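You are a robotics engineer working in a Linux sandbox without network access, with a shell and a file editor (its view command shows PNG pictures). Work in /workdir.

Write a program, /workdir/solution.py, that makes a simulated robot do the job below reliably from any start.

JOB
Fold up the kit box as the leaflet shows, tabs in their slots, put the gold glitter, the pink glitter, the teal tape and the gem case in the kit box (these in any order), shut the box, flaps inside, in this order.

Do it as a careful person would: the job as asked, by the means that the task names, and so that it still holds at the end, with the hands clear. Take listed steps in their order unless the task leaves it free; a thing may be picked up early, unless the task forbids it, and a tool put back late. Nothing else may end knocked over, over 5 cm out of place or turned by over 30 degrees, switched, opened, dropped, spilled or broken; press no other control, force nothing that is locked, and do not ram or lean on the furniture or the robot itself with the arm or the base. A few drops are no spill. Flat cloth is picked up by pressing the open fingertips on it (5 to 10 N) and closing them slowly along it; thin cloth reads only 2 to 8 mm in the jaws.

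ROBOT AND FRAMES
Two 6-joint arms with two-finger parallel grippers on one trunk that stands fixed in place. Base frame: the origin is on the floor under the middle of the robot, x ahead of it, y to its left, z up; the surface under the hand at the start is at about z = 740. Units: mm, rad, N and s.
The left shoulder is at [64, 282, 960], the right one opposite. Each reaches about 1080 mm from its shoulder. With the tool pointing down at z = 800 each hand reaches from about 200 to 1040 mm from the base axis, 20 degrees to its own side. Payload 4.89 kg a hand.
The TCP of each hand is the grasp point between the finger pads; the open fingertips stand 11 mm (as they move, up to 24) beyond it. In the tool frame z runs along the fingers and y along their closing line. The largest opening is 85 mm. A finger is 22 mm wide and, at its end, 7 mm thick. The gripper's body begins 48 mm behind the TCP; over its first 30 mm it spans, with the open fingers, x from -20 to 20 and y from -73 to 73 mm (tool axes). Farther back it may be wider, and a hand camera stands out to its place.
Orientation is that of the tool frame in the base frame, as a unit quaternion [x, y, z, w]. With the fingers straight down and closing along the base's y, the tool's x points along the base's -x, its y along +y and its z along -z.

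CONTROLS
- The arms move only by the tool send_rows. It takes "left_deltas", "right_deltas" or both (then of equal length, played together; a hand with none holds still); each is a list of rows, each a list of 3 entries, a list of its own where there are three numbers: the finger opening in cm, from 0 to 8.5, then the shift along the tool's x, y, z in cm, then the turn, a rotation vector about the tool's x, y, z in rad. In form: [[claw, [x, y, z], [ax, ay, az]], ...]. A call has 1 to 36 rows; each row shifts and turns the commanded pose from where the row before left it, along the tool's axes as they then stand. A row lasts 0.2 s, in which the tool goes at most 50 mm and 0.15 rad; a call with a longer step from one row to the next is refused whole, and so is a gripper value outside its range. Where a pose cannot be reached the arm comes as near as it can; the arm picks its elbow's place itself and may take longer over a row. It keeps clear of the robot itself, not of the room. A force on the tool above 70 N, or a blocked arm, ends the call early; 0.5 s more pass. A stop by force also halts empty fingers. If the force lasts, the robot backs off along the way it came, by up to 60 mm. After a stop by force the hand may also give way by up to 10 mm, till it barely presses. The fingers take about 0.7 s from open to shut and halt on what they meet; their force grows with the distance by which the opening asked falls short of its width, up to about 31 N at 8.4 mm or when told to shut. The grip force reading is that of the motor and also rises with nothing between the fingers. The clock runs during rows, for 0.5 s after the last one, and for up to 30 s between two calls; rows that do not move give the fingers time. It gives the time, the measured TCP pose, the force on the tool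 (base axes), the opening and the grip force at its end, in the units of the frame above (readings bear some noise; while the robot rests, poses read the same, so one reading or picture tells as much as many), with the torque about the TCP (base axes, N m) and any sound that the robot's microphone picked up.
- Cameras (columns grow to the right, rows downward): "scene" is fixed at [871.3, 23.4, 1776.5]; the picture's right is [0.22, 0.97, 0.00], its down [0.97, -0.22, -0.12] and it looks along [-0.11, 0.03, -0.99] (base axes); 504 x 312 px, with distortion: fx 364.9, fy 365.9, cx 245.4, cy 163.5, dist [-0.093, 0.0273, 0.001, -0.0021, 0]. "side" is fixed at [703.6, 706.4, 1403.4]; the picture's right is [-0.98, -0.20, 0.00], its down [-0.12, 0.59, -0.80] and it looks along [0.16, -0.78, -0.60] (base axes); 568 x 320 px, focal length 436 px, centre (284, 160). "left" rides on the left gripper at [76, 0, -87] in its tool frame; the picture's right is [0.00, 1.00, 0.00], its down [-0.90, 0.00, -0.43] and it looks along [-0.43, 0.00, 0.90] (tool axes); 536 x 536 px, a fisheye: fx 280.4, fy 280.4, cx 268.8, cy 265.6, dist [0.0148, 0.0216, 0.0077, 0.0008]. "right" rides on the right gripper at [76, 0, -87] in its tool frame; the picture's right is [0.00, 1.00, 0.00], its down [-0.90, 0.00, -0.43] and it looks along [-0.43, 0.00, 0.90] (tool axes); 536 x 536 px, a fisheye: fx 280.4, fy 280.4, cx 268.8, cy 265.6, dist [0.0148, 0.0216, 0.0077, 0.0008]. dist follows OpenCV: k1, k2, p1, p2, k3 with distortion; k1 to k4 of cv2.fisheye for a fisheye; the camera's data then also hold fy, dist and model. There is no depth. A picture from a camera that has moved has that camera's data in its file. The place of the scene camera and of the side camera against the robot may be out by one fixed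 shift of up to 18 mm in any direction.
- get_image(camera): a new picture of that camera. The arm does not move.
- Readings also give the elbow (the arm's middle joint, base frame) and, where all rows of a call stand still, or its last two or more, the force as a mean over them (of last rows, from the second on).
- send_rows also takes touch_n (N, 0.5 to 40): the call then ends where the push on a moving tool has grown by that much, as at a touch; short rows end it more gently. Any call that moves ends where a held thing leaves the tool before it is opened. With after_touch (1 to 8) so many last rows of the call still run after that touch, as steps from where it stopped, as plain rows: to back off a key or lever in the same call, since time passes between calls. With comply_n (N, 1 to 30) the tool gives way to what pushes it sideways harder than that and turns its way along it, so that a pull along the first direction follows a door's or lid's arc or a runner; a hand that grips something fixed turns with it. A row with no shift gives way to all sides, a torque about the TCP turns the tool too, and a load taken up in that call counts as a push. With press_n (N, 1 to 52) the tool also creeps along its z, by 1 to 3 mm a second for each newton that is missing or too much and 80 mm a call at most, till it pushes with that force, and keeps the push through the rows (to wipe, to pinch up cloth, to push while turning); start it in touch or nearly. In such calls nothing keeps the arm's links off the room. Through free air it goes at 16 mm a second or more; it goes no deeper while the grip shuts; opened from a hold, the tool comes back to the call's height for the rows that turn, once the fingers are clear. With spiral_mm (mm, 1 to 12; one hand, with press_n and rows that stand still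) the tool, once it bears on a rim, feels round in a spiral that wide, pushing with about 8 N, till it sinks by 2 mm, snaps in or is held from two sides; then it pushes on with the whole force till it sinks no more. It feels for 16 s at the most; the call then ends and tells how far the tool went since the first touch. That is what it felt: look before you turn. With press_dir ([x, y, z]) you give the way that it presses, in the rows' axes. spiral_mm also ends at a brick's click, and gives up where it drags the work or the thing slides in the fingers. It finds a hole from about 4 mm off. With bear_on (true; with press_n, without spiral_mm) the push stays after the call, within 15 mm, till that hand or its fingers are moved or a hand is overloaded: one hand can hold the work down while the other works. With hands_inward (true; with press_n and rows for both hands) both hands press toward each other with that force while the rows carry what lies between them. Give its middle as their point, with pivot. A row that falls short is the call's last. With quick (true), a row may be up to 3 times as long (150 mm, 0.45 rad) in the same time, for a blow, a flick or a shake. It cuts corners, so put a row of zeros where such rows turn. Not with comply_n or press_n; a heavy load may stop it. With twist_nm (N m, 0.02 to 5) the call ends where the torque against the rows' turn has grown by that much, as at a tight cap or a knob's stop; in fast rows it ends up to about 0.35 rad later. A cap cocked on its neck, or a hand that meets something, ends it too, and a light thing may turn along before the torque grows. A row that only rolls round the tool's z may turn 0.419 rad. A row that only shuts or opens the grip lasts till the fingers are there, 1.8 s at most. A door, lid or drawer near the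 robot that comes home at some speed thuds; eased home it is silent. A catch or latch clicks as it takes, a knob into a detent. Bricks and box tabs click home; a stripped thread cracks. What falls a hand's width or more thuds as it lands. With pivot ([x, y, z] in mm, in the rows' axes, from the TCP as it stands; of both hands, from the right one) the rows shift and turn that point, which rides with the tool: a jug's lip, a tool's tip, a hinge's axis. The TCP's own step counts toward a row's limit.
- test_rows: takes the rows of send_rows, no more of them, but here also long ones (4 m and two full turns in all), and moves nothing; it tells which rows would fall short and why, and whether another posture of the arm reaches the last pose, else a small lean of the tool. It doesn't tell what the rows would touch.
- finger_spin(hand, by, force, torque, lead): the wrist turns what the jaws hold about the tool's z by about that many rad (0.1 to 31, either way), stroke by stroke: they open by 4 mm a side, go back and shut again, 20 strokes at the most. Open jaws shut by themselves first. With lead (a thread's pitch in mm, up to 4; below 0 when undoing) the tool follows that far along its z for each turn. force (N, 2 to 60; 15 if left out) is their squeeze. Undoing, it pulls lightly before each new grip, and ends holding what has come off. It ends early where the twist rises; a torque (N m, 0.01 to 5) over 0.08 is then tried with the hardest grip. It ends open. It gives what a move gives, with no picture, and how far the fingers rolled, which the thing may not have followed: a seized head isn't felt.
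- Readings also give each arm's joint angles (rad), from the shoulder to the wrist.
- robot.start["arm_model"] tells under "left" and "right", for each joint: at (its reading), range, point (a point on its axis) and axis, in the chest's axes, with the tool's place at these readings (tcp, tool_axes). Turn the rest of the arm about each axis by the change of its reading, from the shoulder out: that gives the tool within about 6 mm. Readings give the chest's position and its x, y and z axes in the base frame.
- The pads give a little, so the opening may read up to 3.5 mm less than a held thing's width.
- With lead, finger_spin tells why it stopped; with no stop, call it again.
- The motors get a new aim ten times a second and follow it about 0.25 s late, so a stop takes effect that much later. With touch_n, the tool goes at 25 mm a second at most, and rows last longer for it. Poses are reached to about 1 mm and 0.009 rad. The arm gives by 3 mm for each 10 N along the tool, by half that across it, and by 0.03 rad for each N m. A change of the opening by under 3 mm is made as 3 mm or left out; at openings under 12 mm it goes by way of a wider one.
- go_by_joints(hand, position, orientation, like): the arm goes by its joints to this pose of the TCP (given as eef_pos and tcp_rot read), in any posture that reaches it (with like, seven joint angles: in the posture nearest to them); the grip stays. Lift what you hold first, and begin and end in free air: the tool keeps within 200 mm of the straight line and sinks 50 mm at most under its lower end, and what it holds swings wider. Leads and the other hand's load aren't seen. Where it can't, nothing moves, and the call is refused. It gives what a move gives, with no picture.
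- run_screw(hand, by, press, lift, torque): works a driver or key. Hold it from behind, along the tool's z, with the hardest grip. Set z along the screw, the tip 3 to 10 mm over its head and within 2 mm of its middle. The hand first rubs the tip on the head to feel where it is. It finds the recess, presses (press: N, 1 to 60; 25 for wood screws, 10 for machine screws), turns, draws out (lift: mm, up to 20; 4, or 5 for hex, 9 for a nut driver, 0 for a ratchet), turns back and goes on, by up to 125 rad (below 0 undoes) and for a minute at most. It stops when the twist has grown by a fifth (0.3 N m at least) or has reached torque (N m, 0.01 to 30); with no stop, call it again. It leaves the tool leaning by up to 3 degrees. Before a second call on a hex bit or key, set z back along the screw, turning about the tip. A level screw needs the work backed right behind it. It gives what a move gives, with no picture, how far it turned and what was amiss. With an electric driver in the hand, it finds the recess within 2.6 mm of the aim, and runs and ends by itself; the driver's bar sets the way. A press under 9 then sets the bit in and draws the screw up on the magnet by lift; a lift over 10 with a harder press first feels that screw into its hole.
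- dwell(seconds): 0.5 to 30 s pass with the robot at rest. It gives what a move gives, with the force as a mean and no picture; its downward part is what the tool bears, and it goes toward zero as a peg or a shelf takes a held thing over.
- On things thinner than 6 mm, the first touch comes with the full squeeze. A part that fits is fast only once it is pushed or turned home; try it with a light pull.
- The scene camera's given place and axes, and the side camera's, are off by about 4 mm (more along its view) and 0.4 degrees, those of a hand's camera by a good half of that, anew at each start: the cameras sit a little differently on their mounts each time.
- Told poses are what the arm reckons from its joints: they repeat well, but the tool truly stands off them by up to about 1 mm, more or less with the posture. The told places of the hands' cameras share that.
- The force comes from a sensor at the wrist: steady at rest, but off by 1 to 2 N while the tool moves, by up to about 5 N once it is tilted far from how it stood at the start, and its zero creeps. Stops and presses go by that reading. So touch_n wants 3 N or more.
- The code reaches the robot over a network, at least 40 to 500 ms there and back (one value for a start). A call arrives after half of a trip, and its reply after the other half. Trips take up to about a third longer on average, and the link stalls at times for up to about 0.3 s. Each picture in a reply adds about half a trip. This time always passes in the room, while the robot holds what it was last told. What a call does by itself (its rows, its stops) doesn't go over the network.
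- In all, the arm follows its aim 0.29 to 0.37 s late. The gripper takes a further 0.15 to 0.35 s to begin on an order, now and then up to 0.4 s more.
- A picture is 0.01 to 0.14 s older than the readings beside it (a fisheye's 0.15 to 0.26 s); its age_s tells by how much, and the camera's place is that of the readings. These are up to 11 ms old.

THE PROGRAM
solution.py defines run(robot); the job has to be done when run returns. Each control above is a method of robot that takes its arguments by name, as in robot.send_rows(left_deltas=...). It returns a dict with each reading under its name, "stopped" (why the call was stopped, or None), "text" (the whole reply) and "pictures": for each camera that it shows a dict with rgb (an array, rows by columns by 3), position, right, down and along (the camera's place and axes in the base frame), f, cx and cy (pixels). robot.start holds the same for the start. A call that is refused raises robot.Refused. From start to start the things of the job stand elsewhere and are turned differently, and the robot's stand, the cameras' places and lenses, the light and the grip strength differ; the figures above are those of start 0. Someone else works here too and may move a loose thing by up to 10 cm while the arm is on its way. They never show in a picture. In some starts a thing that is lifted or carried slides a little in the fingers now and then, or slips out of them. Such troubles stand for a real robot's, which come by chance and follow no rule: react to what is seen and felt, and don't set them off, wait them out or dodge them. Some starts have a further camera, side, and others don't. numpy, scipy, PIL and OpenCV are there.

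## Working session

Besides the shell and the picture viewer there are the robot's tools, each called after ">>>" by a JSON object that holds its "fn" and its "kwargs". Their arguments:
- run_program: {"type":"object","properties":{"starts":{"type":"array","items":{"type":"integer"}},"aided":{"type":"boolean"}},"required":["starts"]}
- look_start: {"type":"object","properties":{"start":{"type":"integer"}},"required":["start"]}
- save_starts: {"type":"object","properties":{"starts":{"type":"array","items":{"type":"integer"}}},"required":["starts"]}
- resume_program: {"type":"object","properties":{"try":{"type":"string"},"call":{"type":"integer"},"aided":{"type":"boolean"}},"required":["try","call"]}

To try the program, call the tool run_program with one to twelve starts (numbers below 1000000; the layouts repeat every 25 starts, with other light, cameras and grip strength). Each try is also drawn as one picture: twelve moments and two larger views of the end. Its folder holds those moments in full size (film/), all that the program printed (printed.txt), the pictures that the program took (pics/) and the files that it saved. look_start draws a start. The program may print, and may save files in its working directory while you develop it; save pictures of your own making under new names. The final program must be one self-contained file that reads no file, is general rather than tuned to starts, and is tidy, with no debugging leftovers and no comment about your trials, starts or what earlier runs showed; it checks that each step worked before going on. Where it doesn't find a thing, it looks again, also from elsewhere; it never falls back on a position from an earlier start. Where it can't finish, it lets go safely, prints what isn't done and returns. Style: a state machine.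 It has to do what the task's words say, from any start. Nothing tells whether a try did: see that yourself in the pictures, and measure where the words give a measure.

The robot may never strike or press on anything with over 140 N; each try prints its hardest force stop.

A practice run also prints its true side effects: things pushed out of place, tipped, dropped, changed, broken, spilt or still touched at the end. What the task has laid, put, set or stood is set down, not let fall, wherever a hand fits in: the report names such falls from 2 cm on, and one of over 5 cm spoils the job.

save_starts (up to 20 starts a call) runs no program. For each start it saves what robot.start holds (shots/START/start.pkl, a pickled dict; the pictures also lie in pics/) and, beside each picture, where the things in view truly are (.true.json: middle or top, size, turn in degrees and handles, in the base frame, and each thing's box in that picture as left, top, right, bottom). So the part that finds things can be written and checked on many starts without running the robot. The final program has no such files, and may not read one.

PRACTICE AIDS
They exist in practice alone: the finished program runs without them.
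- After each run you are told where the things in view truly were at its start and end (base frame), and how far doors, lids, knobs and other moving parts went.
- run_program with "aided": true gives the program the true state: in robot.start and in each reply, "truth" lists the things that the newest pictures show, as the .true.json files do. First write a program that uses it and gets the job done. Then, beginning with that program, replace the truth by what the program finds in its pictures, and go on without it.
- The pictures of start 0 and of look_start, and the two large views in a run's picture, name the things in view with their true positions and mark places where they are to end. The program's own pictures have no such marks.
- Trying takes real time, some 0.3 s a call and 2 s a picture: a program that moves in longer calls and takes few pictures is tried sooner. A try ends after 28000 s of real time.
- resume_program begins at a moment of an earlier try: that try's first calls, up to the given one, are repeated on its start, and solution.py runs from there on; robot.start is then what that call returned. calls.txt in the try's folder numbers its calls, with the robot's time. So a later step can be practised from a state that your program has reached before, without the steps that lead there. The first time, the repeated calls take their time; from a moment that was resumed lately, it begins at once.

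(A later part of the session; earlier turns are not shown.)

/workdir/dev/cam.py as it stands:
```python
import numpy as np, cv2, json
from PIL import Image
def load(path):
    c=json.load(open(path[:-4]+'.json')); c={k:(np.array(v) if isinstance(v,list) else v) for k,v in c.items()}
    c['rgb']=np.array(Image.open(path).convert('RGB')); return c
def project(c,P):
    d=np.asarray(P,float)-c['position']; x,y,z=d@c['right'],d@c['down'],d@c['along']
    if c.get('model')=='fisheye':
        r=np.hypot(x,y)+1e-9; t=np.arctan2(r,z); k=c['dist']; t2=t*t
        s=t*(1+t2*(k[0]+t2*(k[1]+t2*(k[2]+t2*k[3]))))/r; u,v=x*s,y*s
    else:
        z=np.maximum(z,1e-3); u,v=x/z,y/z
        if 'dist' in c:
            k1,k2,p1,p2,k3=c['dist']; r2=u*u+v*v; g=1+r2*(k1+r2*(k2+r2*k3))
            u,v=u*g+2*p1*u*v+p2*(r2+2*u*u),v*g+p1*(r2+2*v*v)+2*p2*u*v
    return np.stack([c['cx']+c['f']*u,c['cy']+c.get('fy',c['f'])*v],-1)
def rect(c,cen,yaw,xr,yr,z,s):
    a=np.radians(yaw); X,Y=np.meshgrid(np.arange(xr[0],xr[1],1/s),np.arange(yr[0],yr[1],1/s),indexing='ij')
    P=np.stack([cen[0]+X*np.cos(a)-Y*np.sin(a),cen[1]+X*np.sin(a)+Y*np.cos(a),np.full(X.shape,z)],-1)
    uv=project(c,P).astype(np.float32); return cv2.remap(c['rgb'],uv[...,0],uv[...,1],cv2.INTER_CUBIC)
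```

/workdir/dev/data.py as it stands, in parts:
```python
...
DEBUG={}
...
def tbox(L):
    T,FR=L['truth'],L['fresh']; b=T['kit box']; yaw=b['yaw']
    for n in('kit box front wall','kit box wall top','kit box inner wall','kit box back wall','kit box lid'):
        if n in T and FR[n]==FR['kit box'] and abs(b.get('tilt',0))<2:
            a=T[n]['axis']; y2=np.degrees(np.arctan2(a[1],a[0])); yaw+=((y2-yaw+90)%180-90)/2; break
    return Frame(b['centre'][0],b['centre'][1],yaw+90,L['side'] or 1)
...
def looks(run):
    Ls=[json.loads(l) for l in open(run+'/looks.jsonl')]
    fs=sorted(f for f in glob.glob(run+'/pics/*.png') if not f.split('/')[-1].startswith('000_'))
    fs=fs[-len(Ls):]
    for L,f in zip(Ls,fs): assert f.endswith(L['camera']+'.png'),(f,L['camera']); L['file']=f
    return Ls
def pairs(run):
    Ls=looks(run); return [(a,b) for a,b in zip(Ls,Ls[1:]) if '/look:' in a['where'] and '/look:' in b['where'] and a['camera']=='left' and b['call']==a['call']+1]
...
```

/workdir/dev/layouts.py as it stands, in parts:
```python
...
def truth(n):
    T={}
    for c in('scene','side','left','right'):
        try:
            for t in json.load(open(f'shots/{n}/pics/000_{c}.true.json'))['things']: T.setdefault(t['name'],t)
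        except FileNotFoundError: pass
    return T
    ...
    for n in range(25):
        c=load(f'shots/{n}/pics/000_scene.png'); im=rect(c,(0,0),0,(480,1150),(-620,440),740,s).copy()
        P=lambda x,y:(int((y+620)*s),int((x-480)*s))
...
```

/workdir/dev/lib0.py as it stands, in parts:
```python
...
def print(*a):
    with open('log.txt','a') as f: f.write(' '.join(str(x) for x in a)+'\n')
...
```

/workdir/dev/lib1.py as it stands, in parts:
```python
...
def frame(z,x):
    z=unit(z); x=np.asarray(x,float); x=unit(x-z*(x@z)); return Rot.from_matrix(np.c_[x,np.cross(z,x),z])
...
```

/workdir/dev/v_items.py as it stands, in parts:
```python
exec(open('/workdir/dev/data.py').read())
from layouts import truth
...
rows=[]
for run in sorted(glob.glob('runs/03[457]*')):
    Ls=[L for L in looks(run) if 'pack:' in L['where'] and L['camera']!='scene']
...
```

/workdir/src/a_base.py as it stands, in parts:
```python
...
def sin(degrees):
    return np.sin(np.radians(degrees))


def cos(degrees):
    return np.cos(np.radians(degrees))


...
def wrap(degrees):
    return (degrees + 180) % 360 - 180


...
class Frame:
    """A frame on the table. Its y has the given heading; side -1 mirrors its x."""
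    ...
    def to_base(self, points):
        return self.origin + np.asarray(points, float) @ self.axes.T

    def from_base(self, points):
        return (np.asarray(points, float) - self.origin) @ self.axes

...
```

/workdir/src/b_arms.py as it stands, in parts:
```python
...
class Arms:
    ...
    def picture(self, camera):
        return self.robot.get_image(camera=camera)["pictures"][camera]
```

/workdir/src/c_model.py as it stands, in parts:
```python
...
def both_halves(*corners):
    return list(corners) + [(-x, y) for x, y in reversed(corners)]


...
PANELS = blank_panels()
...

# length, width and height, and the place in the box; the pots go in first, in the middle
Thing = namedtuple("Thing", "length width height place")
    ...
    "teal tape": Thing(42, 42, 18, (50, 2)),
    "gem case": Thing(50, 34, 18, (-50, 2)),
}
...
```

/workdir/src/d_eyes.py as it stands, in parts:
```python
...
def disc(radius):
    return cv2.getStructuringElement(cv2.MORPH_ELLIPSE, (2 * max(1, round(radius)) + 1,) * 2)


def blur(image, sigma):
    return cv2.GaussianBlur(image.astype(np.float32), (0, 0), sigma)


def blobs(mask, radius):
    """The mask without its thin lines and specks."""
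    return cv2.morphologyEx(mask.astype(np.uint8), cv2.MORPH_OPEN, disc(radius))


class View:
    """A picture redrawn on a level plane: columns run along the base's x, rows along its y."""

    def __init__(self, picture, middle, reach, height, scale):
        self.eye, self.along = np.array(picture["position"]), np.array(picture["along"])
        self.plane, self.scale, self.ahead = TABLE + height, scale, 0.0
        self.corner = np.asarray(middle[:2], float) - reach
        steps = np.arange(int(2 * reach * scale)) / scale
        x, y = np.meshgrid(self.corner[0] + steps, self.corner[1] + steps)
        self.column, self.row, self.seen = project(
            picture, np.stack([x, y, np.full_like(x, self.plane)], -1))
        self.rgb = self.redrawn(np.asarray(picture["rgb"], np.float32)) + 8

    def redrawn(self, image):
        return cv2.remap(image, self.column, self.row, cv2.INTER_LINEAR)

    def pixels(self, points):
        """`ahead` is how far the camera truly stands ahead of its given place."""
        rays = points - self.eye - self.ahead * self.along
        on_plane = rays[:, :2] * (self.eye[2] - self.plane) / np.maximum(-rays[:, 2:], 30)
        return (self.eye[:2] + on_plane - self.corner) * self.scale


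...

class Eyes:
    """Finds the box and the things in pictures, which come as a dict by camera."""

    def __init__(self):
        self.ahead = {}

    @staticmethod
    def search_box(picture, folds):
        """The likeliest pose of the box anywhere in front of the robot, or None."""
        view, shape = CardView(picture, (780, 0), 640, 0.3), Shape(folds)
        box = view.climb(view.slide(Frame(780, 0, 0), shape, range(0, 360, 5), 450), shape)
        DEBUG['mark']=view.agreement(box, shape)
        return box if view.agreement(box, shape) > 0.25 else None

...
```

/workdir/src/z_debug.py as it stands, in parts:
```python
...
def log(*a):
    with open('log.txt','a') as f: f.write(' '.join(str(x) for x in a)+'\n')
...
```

View /workdir/v/a.png

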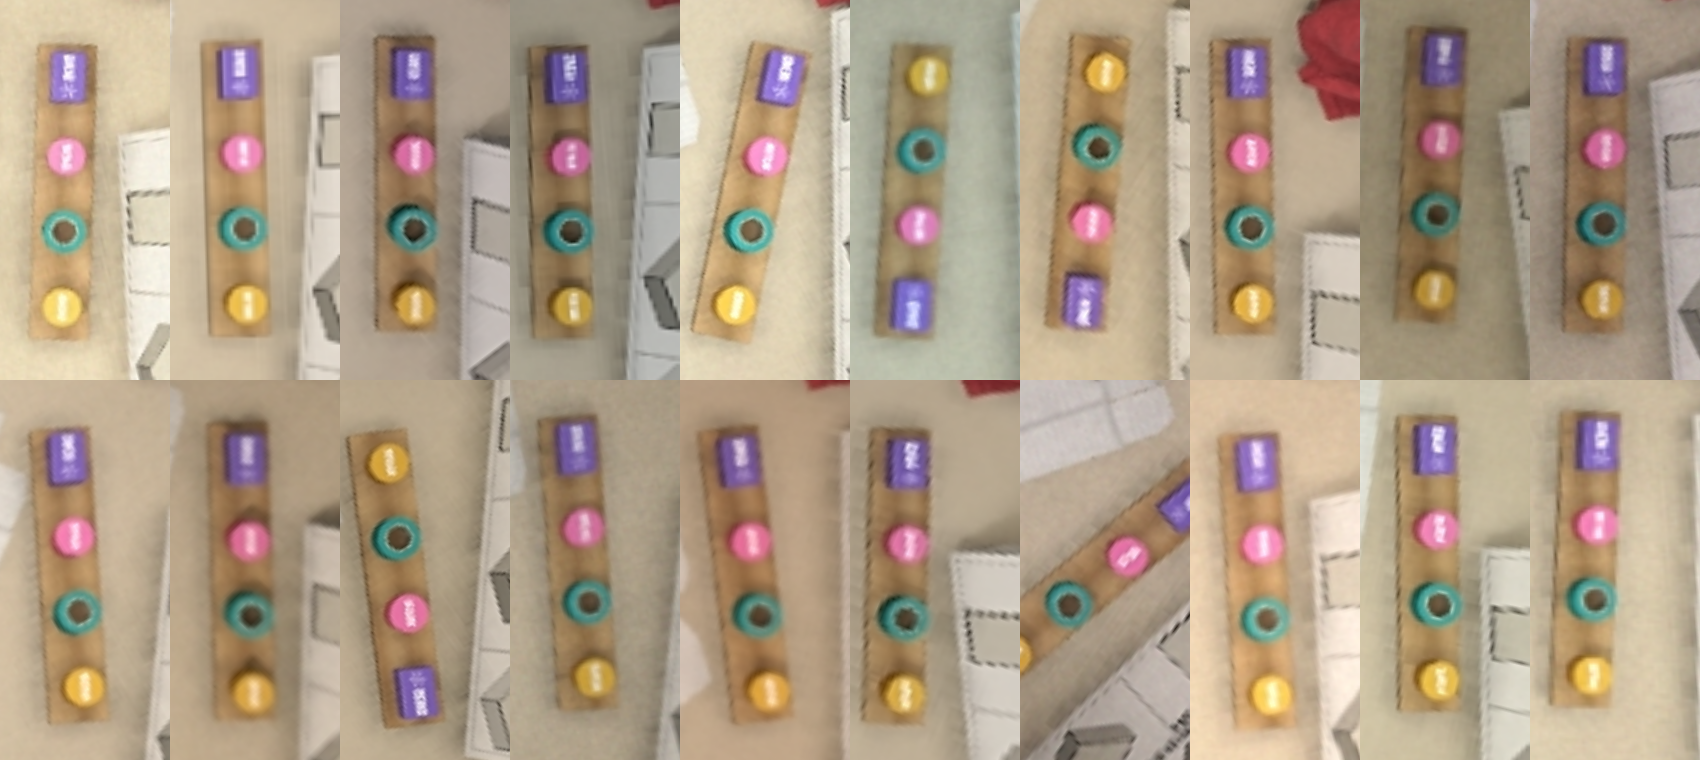

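View /workdir/v/b.png

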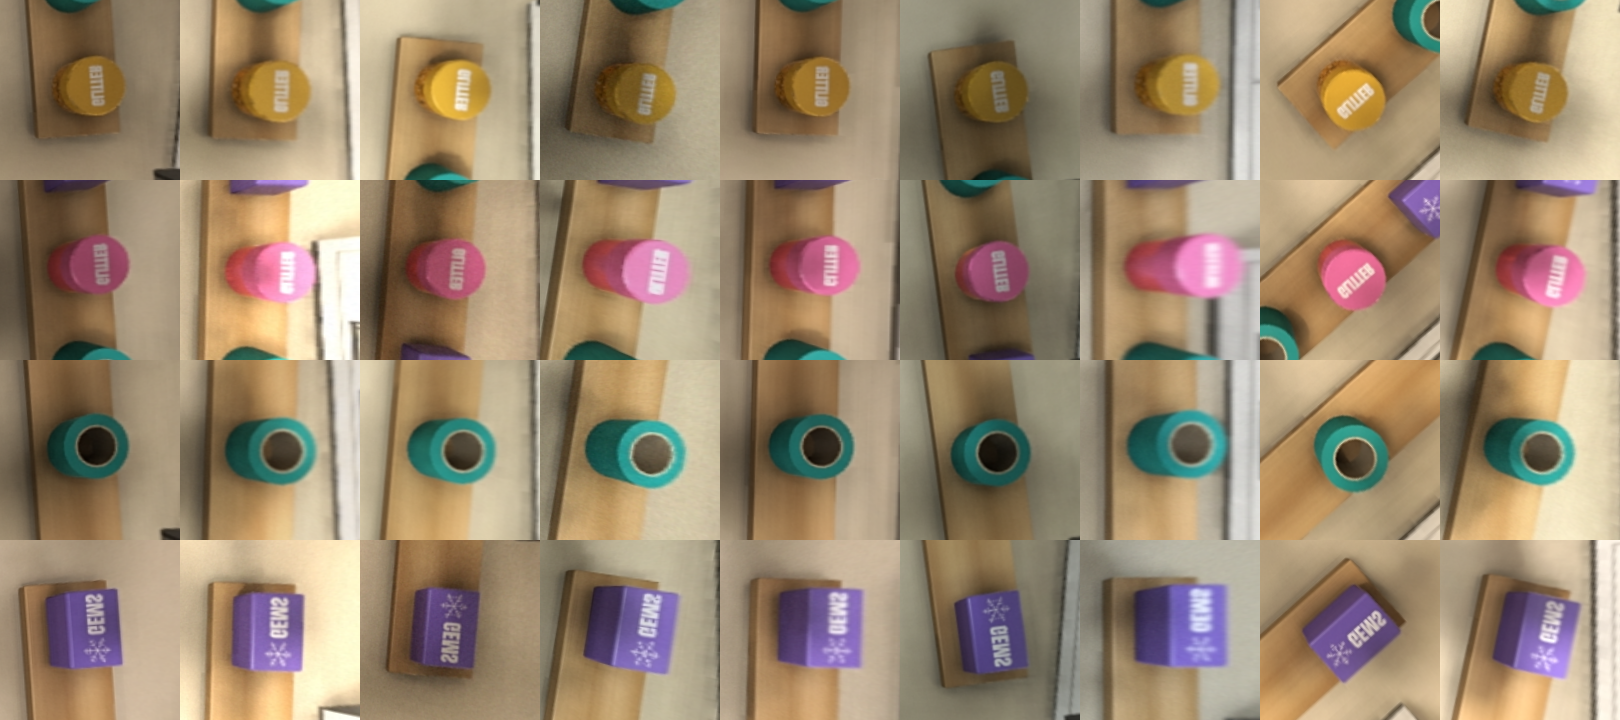

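```bash
cd /workdir; python3 - <<'EOF'
import re
p='src/c_model.py'; s=open(p).read()
s=s[:s.index('# length, width and height')]+'''# size: length, width and height; colour: least and most hue, least saturation; place: in the box
Thing = namedtuple("Thing", "size colour place")
THINGS = {
    "gold glitter": Thing((38, 38, 20), (-92, -52, 0.5), (0, -24)),
    "pink glitter": Thing((38, 38, 20), (-8, 64, 0.3), (0, 26)),
    "teal tape": Thing((42, 42, 18), (150, 205, 0.42), (50, 2)),
    "gem case": Thing((50, 34, 18), (62, 104, 0.3), (-50, 2)),
}
BOARD = 8.0  # height of the board that the things stand on

Spot = namedtuple("Spot", "place heading support")


def thing_corners(thing, spot):
    """Points round the foot and the top of a thing, in the base frame."""
    length, width, height = thing.size
    if length == width:
        outline = [(length / 2 * cos(angle), width / 2 * sin(angle)) for angle in range(0, 360, 15)]
    else:
        outline = both_halves((width / 2, -length / 2), (width / 2, length / 2))
    return Frame(*spot.place, spot.heading).to_base(
        [(x, y, spot.support + z) for x, y in outline for z in (0, height)])
'''
open(p,'w').write(s)
p='src/d_eyes.py'; s=open(p).read()
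s=s.replace('''class Eyes:
''','''class ColourView(View):
    """A view in which the things are told by hue and saturation, the table counting as grey."""

    def __init__(self, picture, middle, reach, scale):
        super().__init__(picture, middle, reach, 15, scale)
        rgb = np.asarray(picture["rgb"], np.float32).reshape(-1, 3) + 8
        light = rgb.max(1)
        plain = (light >= np.median(light)) & (light < 1.45 * rgb.min(1)) & (light < 255)
        grey = np.median(rgb[plain] / light[plain, None], 0) if plain.any() else 1
        red, green, blue = np.moveaxis(np.log(blur(self.rgb, 0.7) / grey), 2, 0)
        self.hue = np.degrees(np.arctan2(blue - green, red - green))
        self.saturation = np.hypot(blue - green, red - green)

    def patches(self, thing):
        """The convex outlines of the patches that have the thing's colour and about its size."""
        least, most, saturation = thing.colour
        mask = (self.seen & ((self.hue - least) % 360 < most - least)
                & (self.saturation > saturation)).astype(np.uint8)
        mask = blobs(cv2.morphologyEx(mask, cv2.MORPH_CLOSE, disc(2 * self.scale)), 2 * self.scale)
        contours, _ = cv2.findContours(mask, cv2.RETR_EXTERNAL, cv2.CHAIN_APPROX_SIMPLE)
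        hulls = [cv2.convexHull(contour)[:, 0].astype(np.float32) for contour in contours]
        return [hull for hull in hulls if 300 < cv2.contourArea(hull) / self.scale ** 2 < 6000]

    def fit(self, thing, patch, heading, support):
        """The spot at which the thing covers the patch, and how well it does, from 0 to 1."""
        spot = Spot(self.corner + centroid(patch) / self.scale, heading, support)
        for _ in range(3):
            outline = cv2.convexHull(self.pixels(thing_corners(thing, spot)).astype(np.float32))
            miss = (centroid(patch) - centroid(outline)) / self.scale
            spot = spot._replace(place=spot.place + miss)
        shared, _ = cv2.intersectConvexConvex(patch, outline)
        return shared / (cv2.contourArea(patch) + cv2.contourArea(outline) - shared), spot

    def find(self, thing, support, least=0.6):
        """The spot where the thing shows best, or None."""
        headings = [0] if thing.size[0] == thing.size[1] else range(0, 180, 2)
        fits = [self.fit(thing, patch, heading, support)
                for patch in self.patches(thing) for heading in headings]
        mark, spot = max(fits, key=lambda fit: fit[0], default=(0, None))
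        DEBUG['fits']=sorted((round(f[0],2) for f in fits if spot is None or np.linalg.norm(f[1].place-spot.place)>20),reverse=True)[:1]; DEBUG['mark']=mark
        return spot if mark > least else None


class Eyes:
''')
s=s.replace('''class View:
''','''def centroid(outline):
    moments = cv2.moments(outline)
    return np.array([moments["m10"], moments["m01"]]) / moments["m00"]


class View:
''')
open(p,'w').write(s)
EOF
cat > dev/t_item.py <<'EOF'
exec(open('/workdir/dev/data.py').read())
from layouts import truth
import os
for cam in('scene','side'):
  M={n:[] for n in THINGS}; O={n:[] for n in THINGS}; dev=[]; hd=[]; t0=time.time()
  for n in range(40):
    f=f'shots/{n}/pics/000_{cam}.png'
    if not os.path.exists(f): continue
    p=load(f); T=truth(n); v=ColourView(p,(850,0),600,0.7); E=[]
    for k,t in THINGS.items():
        s=v.find(t,8); M[k].append(DEBUG['mark']); O[k]+=DEBUG['fits']
        if s is None: print(cam,n,k,'NONE',round(DEBUG['mark'],2),end='; '); continue
        E.append(s.place-T[k]['centre'][:2])
        if np.linalg.norm(E[-1])>25: print(cam,n,k,'FAR',E[-1].round(),end='; ')
        if k=='gem case': hd.append((s.heading-T[k]['yaw']+90)%180-90)
    if E: dev.append(np.abs(E-np.mean(E,0)).max())
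  print('\n',cam,{k:(round(min(M[k]),2),round(np.median(M[k]),2),max(O[k]+[0])) for k in M},'dev',np.round(np.percentile(dev,[50,100]),1),'gem heading',np.round(np.percentile(hd,[0,50,100])),round((time.time()-t0)/40,2))
for run in sorted(glob.glob('runs/03[457]*')):
    Ls=[L for L in looks(run) if 'pack:' in L['where'] and L['camera']!='scene']; o=[]
    for L,k in zip(Ls,THINGS):
        T=L['truth'][k]; s=ColourView(load(L['file']),np.array(T['centre'])+[10,-10,0],110,1.5).find(THINGS[k],8)
        o.append(f"{L['camera'][0]}{DEBUG['mark']:.2f}"+(f"({s.place[0]-T['centre'][0]:.1f},{s.place[1]-T['centre'][1]:.1f})"+(f"{(s.heading-T['yaw']+90)%180-90:.0f}" if k=='gem case' else '') if s else 'NONE'))
    if o: print(run[5:],*o)
EOF
python3 dev/t_item.py
```

```text
scene 0 gold glitter NONE 0; scene 2 gold glitter NONE 0.43; scene 3 gold glitter NONE 0.49; scene 5 gold glitter NONE 0.51; scene 5 teal tape NONE 0.24; scene 8 gold glitter NONE 0.41; scene 9 teal tape NONE 0.27; scene 10 teal tape NONE 0.45; scene 12 gold glitter NONE 0.46; scene 13 gold glitter NONE 0.38; scene 14 gold glitter NONE 0.47; scene 16 gold glitter NONE 0.6; scene 17 gold glitter NONE 0.5; scene 17 teal tape NONE 0.58; scene 18 gold glitter NONE 0.53; scene 19 gold glitter NONE 0.44; scene 20 gold glitter NONE 0.47; scene 22 teal tape NONE 0.43; scene 25 gold glitter NONE 0.47; scene 26 gold glitter NONE 0.48; scene 27 gold glitter NONE 0; scene 27 teal tape NONE 0.41; scene 28 teal tape NONE 0.57; scene 30 teal tape NONE 0.4; scene 31 gold glitter NONE 0.34; scene 33 gold glitter NONE 0.34; scene 34 gold glitter NONE 0.37; scene 34 teal tape NONE 0.37; scene 36 gold glitter NONE 0.58; scene 37 teal tape NONE 0.22; scene 38 gold glitter NONE 0.49; scene 39 gold glitter NONE 0.56; 
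 scene {'gold glitter': (0, np.float64(0.57), 0.32), 'pink glitter': (0.89, np.float64(0.92), 0), 'teal tape': (0.22, np.float64(0.79), 0.37), 'gem case': (0.72, np.float64(0.85), 0)} dev [0.8 4.4] gem heading [-15.   0.   9.] 0.31
side 5 teal tape NONE 0.57; side 7 teal tape NONE 0.43; side 10 teal tape NONE 0.58; side 15 teal tape FAR [-473. -306.]; side 22 teal tape NONE 0.56; side 23 teal tape NONE 0.35; side 27 teal tape NONE 0.53; side 33 teal tape FAR [-428. -388.]; side 36 teal tape NONE 0.46; side 37 teal tape NONE 0.22; side 38 teal tape NONE 0.54; side 39 teal tape NONE 0.56; 
 side {'gold glitter': (0.77, np.float64(0.89), 0), 'pink glitter': (0.81, np.float64(0.86), 0.51), 'teal tape': (0.22, np.float64(0.72), 0.66), 'gem case': (0.66, np.float64(0.74), 0)} dev [  2.4 357.2] gem heading [-26.  10.  16.] 0.31
034_start1 l0.88(-3.2,-2.3) l0.88(-3.4,-3.1) l0.91(-2.6,-2.2) r0.89(-5.0,-0.2)4
035_start0 l0.92(-2.1,-0.0) r0.91(-2.2,1.0) l0.96(-0.8,0.2) r0.90(-2.5,1.0)-2
035_start12 r0.88(-0.9,-1.2) l0.91(-4.9,-1.5) r0.92(-0.1,-0.2) l0.90(-4.1,-2.0)-3
035_start21 l0.91(0.5,0.7) r0.96(0.7,-1.4) l0.96(2.4,0.9) r0.96(0.2,-1.6)-1
037_start15 l0.87(-1.1,-2.5) l0.90(0.3,-3.4) l0.91(-0.4,-2.6) r0.92(6.1,-2.2)-4
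037_start24 l0.91(-1.5,1.6) l0.92(0.2,1.3) l0.96(-0.6,2.1) l0.93(0.2,1.6)0
037_start4 l0.91(1.6,-3.8) l0.95(5.4,-2.9) l0.97(4.0,-3.8) r0.95(6.5,-2.9)0
037_start7 r0.91(-1.0,1.6) r0.93(-0.3,1.9) r0.97(-0.3,1.5) r0.95(-0.6,0.8)0
037_start8 l0.86(-2.2,-0.2) r0.92(4.6,1.3) l0.90(-1.7,-0.4) r0.92(3.4,2.2)2
```

```bash
cd /workdir; cat > dev/t_col2.py <<'EOF'
exec(open('/workdir/dev/data.py').read())
from layouts import truth
for k in('gold glitter','teal tape'):
  R=[]
  for n in range(40):
    p=load(f'shots/{n}/pics/000_scene.png'); T=truth(n); v=ColourView(p,(850,0),600,0.7)
    s=v.find(THINGS['pink glitter'],8); c=np.array(T[k]['centre'][:2])+s.place-T['pink glitter']['centre'][:2]
    u=v.pixels(np.array([[*c,758]]))[0]; Y,X=np.indices(v.seen.shape); r=np.hypot(X-u[0],Y-u[1])/v.scale
    i=(r<(16 if k[0]=='g' else 18))&(r>10); o=(r>25)&(r<40); h=(v.hue[i]+100)%360-100
    R.append((n,*np.percentile(h,[10,90]),*np.percentile(v.saturation[i],[15,50]),np.percentile(v.saturation[o],90)))
  R=np.array(R); print(k); print(np.round(np.percentile(R[:,1:],[0,10,50,90,100],axis=0),2))
  if k[0]=='g': print(' '.join(f'{int(r[0])}:{r[4]:.2f}/{r[5]:.2f}' for r in R))
EOF
python3 dev/t_col2.py
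```

```text
gold glitter
[[-9.2810e+01 -8.0110e+01  2.5000e-01  4.3000e-01  2.3000e-01]
 [-8.6240e+01 -7.6460e+01  2.9000e-01  5.2000e-01  2.7000e-01]
 [-7.8000e+01 -7.4070e+01  3.2000e-01  5.9000e-01  3.0000e-01]
 [-7.6060e+01 -6.9690e+01  4.0000e-01  6.6000e-01  3.8000e-01]
 [-7.4600e+01  2.4154e+02  4.5000e-01  7.2000e-01  4.0000e-01]]
0:0.43/0.23 1:0.66/0.29 2:0.58/0.28 3:0.57/0.29 4:0.60/0.29 5:0.51/0.33 6:0.69/0.33 7:0.61/0.32 8:0.60/0.29 9:0.60/0.40 10:0.62/0.34 11:0.72/0.36 12:0.58/0.30 13:0.52/0.27 14:0.61/0.28 15:0.59/0.31 16:0.59/0.31 17:0.54/0.32 18:0.65/0.29 19:0.59/0.30 20:0.62/0.29 21:0.56/0.29 22:0.61/0.38 23:0.67/0.29 24:0.67/0.30 25:0.58/0.31 26:0.61/0.29 27:0.50/0.25 28:0.55/0.32 29:0.65/0.30 30:0.65/0.40 31:0.57/0.26 32:0.62/0.29 33:0.55/0.27 34:0.51/0.29 35:0.66/0.39 36:0.62/0.31 37:0.59/0.40 38:0.55/0.29 39:0.59/0.31
teal tape
[[1.7085e+02 1.7941e+02 1.9000e-01 3.5000e-01 2.3000e-01]
 [1.7145e+02 1.8075e+02 2.1000e-01 3.9000e-01 2.7000e-01]
 [1.7268e+02 1.8357e+02 2.5000e-01 4.4000e-01 2.9000e-01]
 [1.7913e+02 1.9510e+02 2.8000e-01 4.8000e-01 3.6000e-01]
 [1.8167e+02 2.0495e+02 3.2000e-01 5.0000e-01 3.8000e-01]]
```

```bash
cd /workdir; python3 - <<'EOF'
p='src/c_model.py'; s=open(p).read()
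s=s.replace('(-92, -52, 0.5)','(-98, -55, 0.35)').replace('(-8, 64, 0.3)','(-8, 64, 0.27)').replace('(150, 205, 0.42)','(158, 212, 0.2)').replace('(62, 104, 0.3)','(62, 108, 0.2)')
open(p,'w').write(s)
p='src/d_eyes.py'; s=open(p).read()
a=s.index('        least, most, saturation = thing.colour'); b=s.index('    def fit(self, thing')
s=s[:a]+'''        least, most, saturation = thing.colour
        hued = self.seen & ((self.hue - least) % 360 < most - least)
        for factor in 1, 1.2, 1.45:
            mask = (hued & (self.saturation > factor * saturation)).astype(np.uint8)
            mask = cv2.morphologyEx(mask, cv2.MORPH_CLOSE, disc(2 * self.scale))
            for contour in cv2.findContours(mask, cv2.RETR_EXTERNAL, cv2.CHAIN_APPROX_SIMPLE)[0]:
                hull = cv2.convexHull(contour).astype(np.float32)
                if 300 < cv2.contourArea(contour) / self.scale ** 2 < 6000:
                    yield hull

'''+s[b:]
open(p,'w').write(s)
EOF
python3 dev/t_item.py
```

```text
 scene {'gold glitter': (0.74, np.float64(0.89), 0.42), 'pink glitter': (0.9, np.float64(0.93), 0), 'teal tape': (0.9, np.float64(0.96), 0.58), 'gem case': (0.72, np.float64(0.86), 0)} dev [0.8 2.4] gem heading [-15.   0.   9.] 0.36

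 side {'gold glitter': (0.83, np.float64(0.89), 0.73), 'pink glitter': (0.82, np.float64(0.87), 0.87), 'teal tape': (0.76, np.float64(0.89), 0), 'gem case': (0.67, np.float64(0.76), 0)} dev [1.6 4.4] gem heading [-22.   8.  15.] 0.4
034_start1 l0.92(-3.3,-2.3) l0.88(-3.3,-3.1) l0.96(-2.6,-2.3) r0.91(-4.7,-0.7)-2
035_start0 l0.94(-2.2,0.1) r0.92(-2.0,1.0) l0.99(-0.6,0.2) r0.92(-2.1,1.0)-2
035_start12 r0.92(-1.0,-1.2) l0.92(-4.8,-1.6) r0.97(0.2,-0.2) l0.92(-3.8,-1.8)-1
035_start21 l0.94(0.4,0.8) r0.96(0.9,-1.4) l0.99(2.7,0.9) r0.97(0.7,-1.5)-1
037_start15 l0.91(-1.1,-2.6) l0.90(0.4,-3.4) l0.96(-0.2,-2.6) r0.94(6.6,-1.9)-2
037_start24 l0.93(-1.6,1.7) l0.92(0.3,1.3) l0.98(-0.5,2.1) l0.94(0.5,1.6)0
037_start4 l0.95(1.4,-3.8) l0.96(5.8,-2.9) l0.96(4.2,-3.8) r0.96(6.8,-2.8)0
037_start7 r0.93(-1.1,1.6) r0.93(-0.2,2.0) r0.98(-0.3,1.5) r0.96(-0.4,1.0)0
037_start8 l0.91(-2.3,-0.1) r0.93(4.7,1.4) l0.95(-1.4,-0.4) r0.94(3.9,2.1)0
```

```bash
cd /workdir; for r in 037_start4 037_start7 037_start15 037_start24 037_start8 035_start0 035_start12 035_start21; do echo -n "$r: "; python3 - $r <<'EOF'
import sys,re,json
exec(open('/workdir/dev/data.py').read())
o=[]
for a,b in pairs('runs/'+sys.argv[1]):
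    T=tbox(b); p=Frame(*a['prior'],a['side']); st=a['where'].split('/')[0]
    if st in('survey','pack'): continue
    o.append(f"{st.replace('fold_','')[:7]}({p.x-T.x:.1f},{p.y-T.y:.1f},{wrap(p.heading-T.heading):.0f})")
print(*o)
EOF
done; sed -n 1,48p runs/037_start4/log.txt | sed 's/^\([0-9]*\) [a-z_<>]*\//\1 /' | cut -c1-130
```

```text
037_start4: lay_bla(0.0,0.0,0) sides(-0.9,0.0,0) lay_bla(0.0,-1.0,0) sides(-0.9,1.0,0) front_e(-1.0,0.0,0) front_w(-4.0,1.6,0) back_ea(-1.0,0.0,0) wings(-3.0,0.0,0) wings(2.3,0.0,1) flap(-2.0,-0.1,0) raise_b(-2.0,0.0,0) shut_li(1.0,3.0,0)
037_start7: lay_bla(0.0,-1.0,0) sides(-1.5,0.0,-0) lay_bla(1.0,-1.0,0) sides(-1.6,1.0,0) front_e(-1.0,0.0,0) front_w(-4.0,1.0,0) back_ea(-1.0,-1.0,0) wings(-2.5,0.0,0) wings(2.9,1.0,0) flap(-1.0,-0.2,0) raise_b(-2.0,-1.0,0) shut_li(-2.0,3.0,0)
037_start15: lay_bla(1.0,1.0,0) sides(0.1,-1.0,0) lay_bla(0.0,1.0,0) sides(-1.4,0.0,0) front_e(-1.0,-1.0,0) front_w(-3.0,-2.1,0) back_ea(-1.0,1.0,-0) wings(-3.7,-0.0,0) wings(2.2,0.0,-0) flap(-2.0,1.1,0) raise_b(-2.0,-1.0,0) shut_li(-4.0,-4.0,0)
037_start24: lay_bla(0.0,0.0,0) sides(-1.8,0.0,0) lay_bla(0.0,0.0,-0) sides(-1.9,-0.0,0) front_e(-1.0,1.0,0) front_w(-5.0,2.7,1) back_ea(-1.0,1.0,0) wings(-4.8,0.0,-0) wings(2.2,0.0,0) flap(-1.0,-0.9,0) raise_b(-2.0,1.0,0) shut_li(-3.0,3.0,0)
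037_start8: lay_bla(-1.0,1.0,0) sides(-0.9,0.0,0) lay_bla(0.0,1.0,0) sides(-1.5,-1.0,-0) front_e(-2.0,0.0,0) front_w(-4.0,-1.5,-0) back_ea(0.0,1.0,0) wings(-3.5,0.0,0) wings(1.4,1.0,0) flap(-1.0,0.6,0) raise_b(-2.0,1.0,0) shut_li(-1.0,-4.0,0)
035_start0: lay_bla(0.0,-1.0,0) sides(-0.2,0.0,0) lay_bla(-15.0,-7.0,-1) sides(-0.9,1.0,0) front_e(-2.0,0.0,0) front_w(-8.0,-3.3,5) back_ea(0.0,-1.0,0) wings(-3.3,0.0,0) wings(1.3,-2.0,0) flap(-1.0,-0.7,0) raise_b(0.0,0.0,0) shut_li(-1.0,1.0,-0)
035_start12: lay_bla(1.0,0.0,0) sides(-1.0,0.0,0) lay_bla(0.0,0.0,0) sides(-1.4,0.0,0) front_e(-2.0,-1.0,0) front_w(-12.0,-1.9,-9) back_ea(0.0,0.0,0) wings(-4.1,1.0,0) wings(1.3,1.0,-0) flap(-1.0,0.1,0) raise_b(0.0,1.0,0) shut_li(1.0,-4.0,0)
035_start21: lay_bla(1.0,-1.0,0) sides(-1.4,0.0,0) lay_bla(1.0,-1.0,0) sides(-2.2,1.0,0) front_e(-1.0,0.0,0) front_w(-4.0,2.1,0) back_ea(0.0,0.0,0) wings(-3.4,0.0,-0) wings(4.1,0.0,1) flap(-2.0,-1.0,0) raise_b(0.0,0.0,0) shut_li(-1.0,3.0,0)
== survey after call 0 t=0
1 survey:481 l(560,330,260.1)w85.2 r(560,-329,259.7)w85.2
5 look:332 L(7,155,164.5) F(-27,-62,164.8) |0,0,0
== lay_blank after call 7 t=5
8 lay_blank:514 L(1,299,70.4) F(-0,-188,69.8) |0,0,0
9 lower:195 L(0,299,6.3) F(-0,-188,6.4) |0,0,0
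10 lay_blank:518 F(0,-188,1.0) |0,0,0 TOUCH
11 lay_blank:518 L(1,299,-0.9) |0,0,0 TOUCH
12 lay_blank:521 L(-0,288,-0.6)f(0,4,0) F(0,-177,1.1)f(-0,-4,0) |0,0,0
13 lay_blank:523 L(49,183,-0.5)f(0,4,-0) F(-22,-275,0.9)f(-1,-3,0) |6,-101,-9
14 lay_blank:525 L(51,193,70.2) F(-24,-284,70.0) |6,-101,-9
15 look:332 L(-11,155,165.3) F(-10,-65,165.1) |0,0,0
== fold_sides after call 17 t=23
18 pin:350 L(17,15,70.7) F(-100,-59,110.7) |0,0,0
19 lower:195 L(17,15,12.0) |0,0,0
20 press:210 L(17,15,6.8)f(-12,3,37) |0,0,0
21 lift_edge:402 L(18,15,6.8)f(-13,3,41) F(-157,-5,70.2) |0,0,0
22 lower:195 L(18,15,6.8)f(-12,3,40) F(-157,-5,6.2) |1,0,0
23 lift_edge:406 L(18,15,6.8)f(-12,3,41) F(-158,-5,0.9) |1,0,0 TOUCH
24 lift_edge:409 L(18,15,6.8)f(-11,2,40) F(-146,-5,0.9)f(-7,-0,5) |1,0,0
25 lift_edge:415 L(20,15,7.0)f(-4,0,38) F(-144,-5,1.0)f(-16,-1,7) |3,0,0
26 lift_edge:422 L(22,15,6.8)f(0,-0,39) F(-136,-5,26.5)f(-17,-2,5) |5,0,0 nS=30
27 lift_edge:424 L(22,15,6.8)f(-1,-0,40) F(-157,-5,2.1) |5,0,0 nS=10
28 fold_panel:449 L(18,15,6.8)f(1,-1,39) F(-66,-5,25.1)f(-10,-0,11) |1,0,0 nFE=-18 nS=144 nBE=-18
29 fold_panel:450 L(19,15,6.8)f(3,-1,39) F(-65,-5,23.6)f(-6,0,8) |2,0,0 nFE=-28 nS=147 nBE=-28
30 fold_panel:451 L(19,15,6.8)f(2,-0,39) F(-115,-5,36.8) |2,0,0 nFE=-13 nS=87 nBE=-13
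31 fold_panel:452 L(19,15,6.8)f(2,0,39) F(-131,-5,97.1) |2,0,0
32 rise:220 L(14,14,75.8) |1,0,0
33 rise:220 L(14,14,99.8) |1,0,0
34 look:332 L(-10,155,165.3) F(-10,-65,166.0) |1,0,0
== lay_blank after call 36 t=75
37 lay_blank:514 L(0,299,68.9) F(-0,-188,70.2) |0,0,0
38 lower:195 L(-0,299,5.1) F(-1,-187,5.7) |0,0,0
39 lay_blank:518 F(-0,-187,1.1) |0,0,0 TOUCH
40 lay_blank:518 L(0,299,-0.9) |0,0,0 TOUCH
41 lay_blank:521 L(-0,288,-0.8)f(-0,3,0) F(-0,-176,1.2)f(0,-4,0) |-0,1,0
42 lay_blank:523 L(-80,288,-0.8)f(0,4,0) F(-80,-176,1.2)f(1,-3,-0) |-80,1,0
43 lay_blank:525 L(-80,297,70.1) F(-80,-185,70.3) |-80,1,0
44 look:332 L(-10,155,164.8) F(-10,-65,165.1) |-0,1,0
== fold_sides after call 46 t=92
47 pin:350 L(-18,15,69.7) F(101,-60,110.2) |0,0,0
48 lower:195 L(-18,15,11.6) |0,0,0
49 press:210 L(-18,15,7.1)f(-12,4,39) |0,0,0
50 lift_edge:402 L(-18,15,7.1)f(-12,4,41) F(158,-6,70.6) |1,0,0
51 lower:195 L(-18,15,7.1)f(-11,3,41) F(158,-5,6.4) |1,0,0
52 lift_edge:406 L(-17,15,7.1)f(-11,3,41) F(158,-5,1.2) |1,0,0 TOUCH
53 lift_edge:409 L(-17,15,7.1)f(-11,3,41) F(148,-5,1.6)f(15,1,0) |1,0,0
54 lift_edge:415 L(-17,14,7.1)f(-11,3,41) F(149,-5,2.3)f(16,3,-0) |1,-1,0
```

```bash
cd /workdir; sed -n 1,200p runs/035_start0/log.txt | sed 's/^\([0-9]*\) [a-z_<>]*\//\1 /' | cut -c1-130 | sed -n 35,48p; python3 - <<'EOF'
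exec(open('/workdir/dev/data.py').read())
from layouts import truth
E=[]
for n in range(40):
    p=load(f'shots/{n}/pics/000_scene.png'); T=truth(n); b=Eyes.search_box(p,dict.fromkeys(PANELS,0)); v=ColourView(p,(850,0),600,0.7)
    m=b.to_base([0,50,0])[:2]-Frame(*T['kit box']['centre'][:2],T['kit box']['yaw']+90).to_base([0,50,0])[:2]
    E.append(np.mean([v.find(t,8).place-T[k]['centre'][:2] for k,t in THINGS.items()],0)-m)
print(np.round(np.mean(E,0),1),np.round(np.std(E,0),1),np.round(np.abs(E).max(0),1))
for run in sorted(glob.glob('runs/03[457]*')):
    o=[]
    for a,b in pairs(run):
        if not a['where'].startswith('pack'): continue
        T=tbox(b)
        for L in(a,b):
            v=ColourView(load(L['file']),T.origin,110,1); r=''
            for k,t in THINGS.items():
                s=v.find(t,3,0.4); inside=k in L['packed']
                if inside: r+=f"{DEBUG['mark']*10:.0f}"[-1] if s and np.linalg.norm(s.place-L['truth'][k]['centre'][:2])<8 else 'X'
                elif s: r+='!'
            o.append(r)
    if o: print(run[5:],*o,[np.round(T.from_base(L['truth'][k]['centre'])[:2]).astype(int).tolist() for k in THINGS])
EOF
```

```text
40 lay_blank:510 L(-1,299,-0.2) |0,0,0 TOUCH
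41 lay_blank:512 L(1,287,1.7)f(0,1,4) F(0,-177,0.1)f(1,-3,0) |-0,1,0
42 lay_blank:514 L(-61,286,2.1)f(3,-2,6) F(-63,-177,0.3) |-47,3,1
43 lay_blank:516 L(-63,296,70.1) F(-63,-187,70.6) |-48,6,1
44 look:330 L(-10,155,165.0) F(-10,-65,164.9) |15,7,1
== fold_sides after call 46 t=92
47 pin:348 L(-18,15,69.9) F(100,-61,110.2) |0,0,0
48 lower:195 L(-18,15,11.6) |0,0,0
49 press:210 L(-18,15,7.6)f(-10,2,38) |1,-0,0
50 lift_edge:398 L(-18,15,7.6)f(-10,4,40) F(158,-6,70.9) |1,-0,0
51 lower:195 L(-18,15,7.6)f(-9,4,40) F(158,-6,6.5) |1,-0,0
52 lift_edge:402 L(-18,15,7.6)f(-8,4,39) F(157,-6,0.2) |1,-0,0 TOUCH
53 lift_edge:405 L(-18,15,7.6)f(-9,4,40) F(149,-5,-0.0)f(13,1,0) |1,-1,0
54 lift_edge:411 L(-18,15,7.6)f(-10,3,40) F(149,-5,1.3)f(21,1,0) |1,-1,0
[ 0.1 -0.3] [1.4 1.5] [3.8 4.4]
034_start1 8 8 89 89 890 890 8900 8900 [[-2, -25], [0, 25], [51, 3], [-52, 2]]
035_start0 8 8 89 89 890 890 8909 8900 [[-1, -26], [0, 26], [48, 2], [-48, 2]]
035_start12 8 8 89 89 890 890 8900 8909 [[-1, -26], [-1, 25], [46, 3], [-49, 1]]
035_start21 8 8 89 89 890 890 8900 8090 [[0, -25], [0, 26], [49, 3], [-48, 2]]
037_start15 8 8 89 89 890 890 8909 8900 [[0, -26], [0, 25], [51, 2], [-52, 2]]
037_start24 8 8 89 89 890 890 8900 7900 [[2, -25], [0, 25], [51, 2], [-52, 2]]
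037_start4 8 8 89 89 890 890 8900 8000 [[-1, -25], [-1, 25], [48, 2], [-47, 1]]
037_start7 8 8 89 89 890 890 8900 8900 [[1, -26], [3, 25], [51, 2], [-49, 1]]
037_start8 8 8 79 89 790 890 7900 8900 [[1, -26], [-2, 26], [51, 2], [-51, 3]]
```

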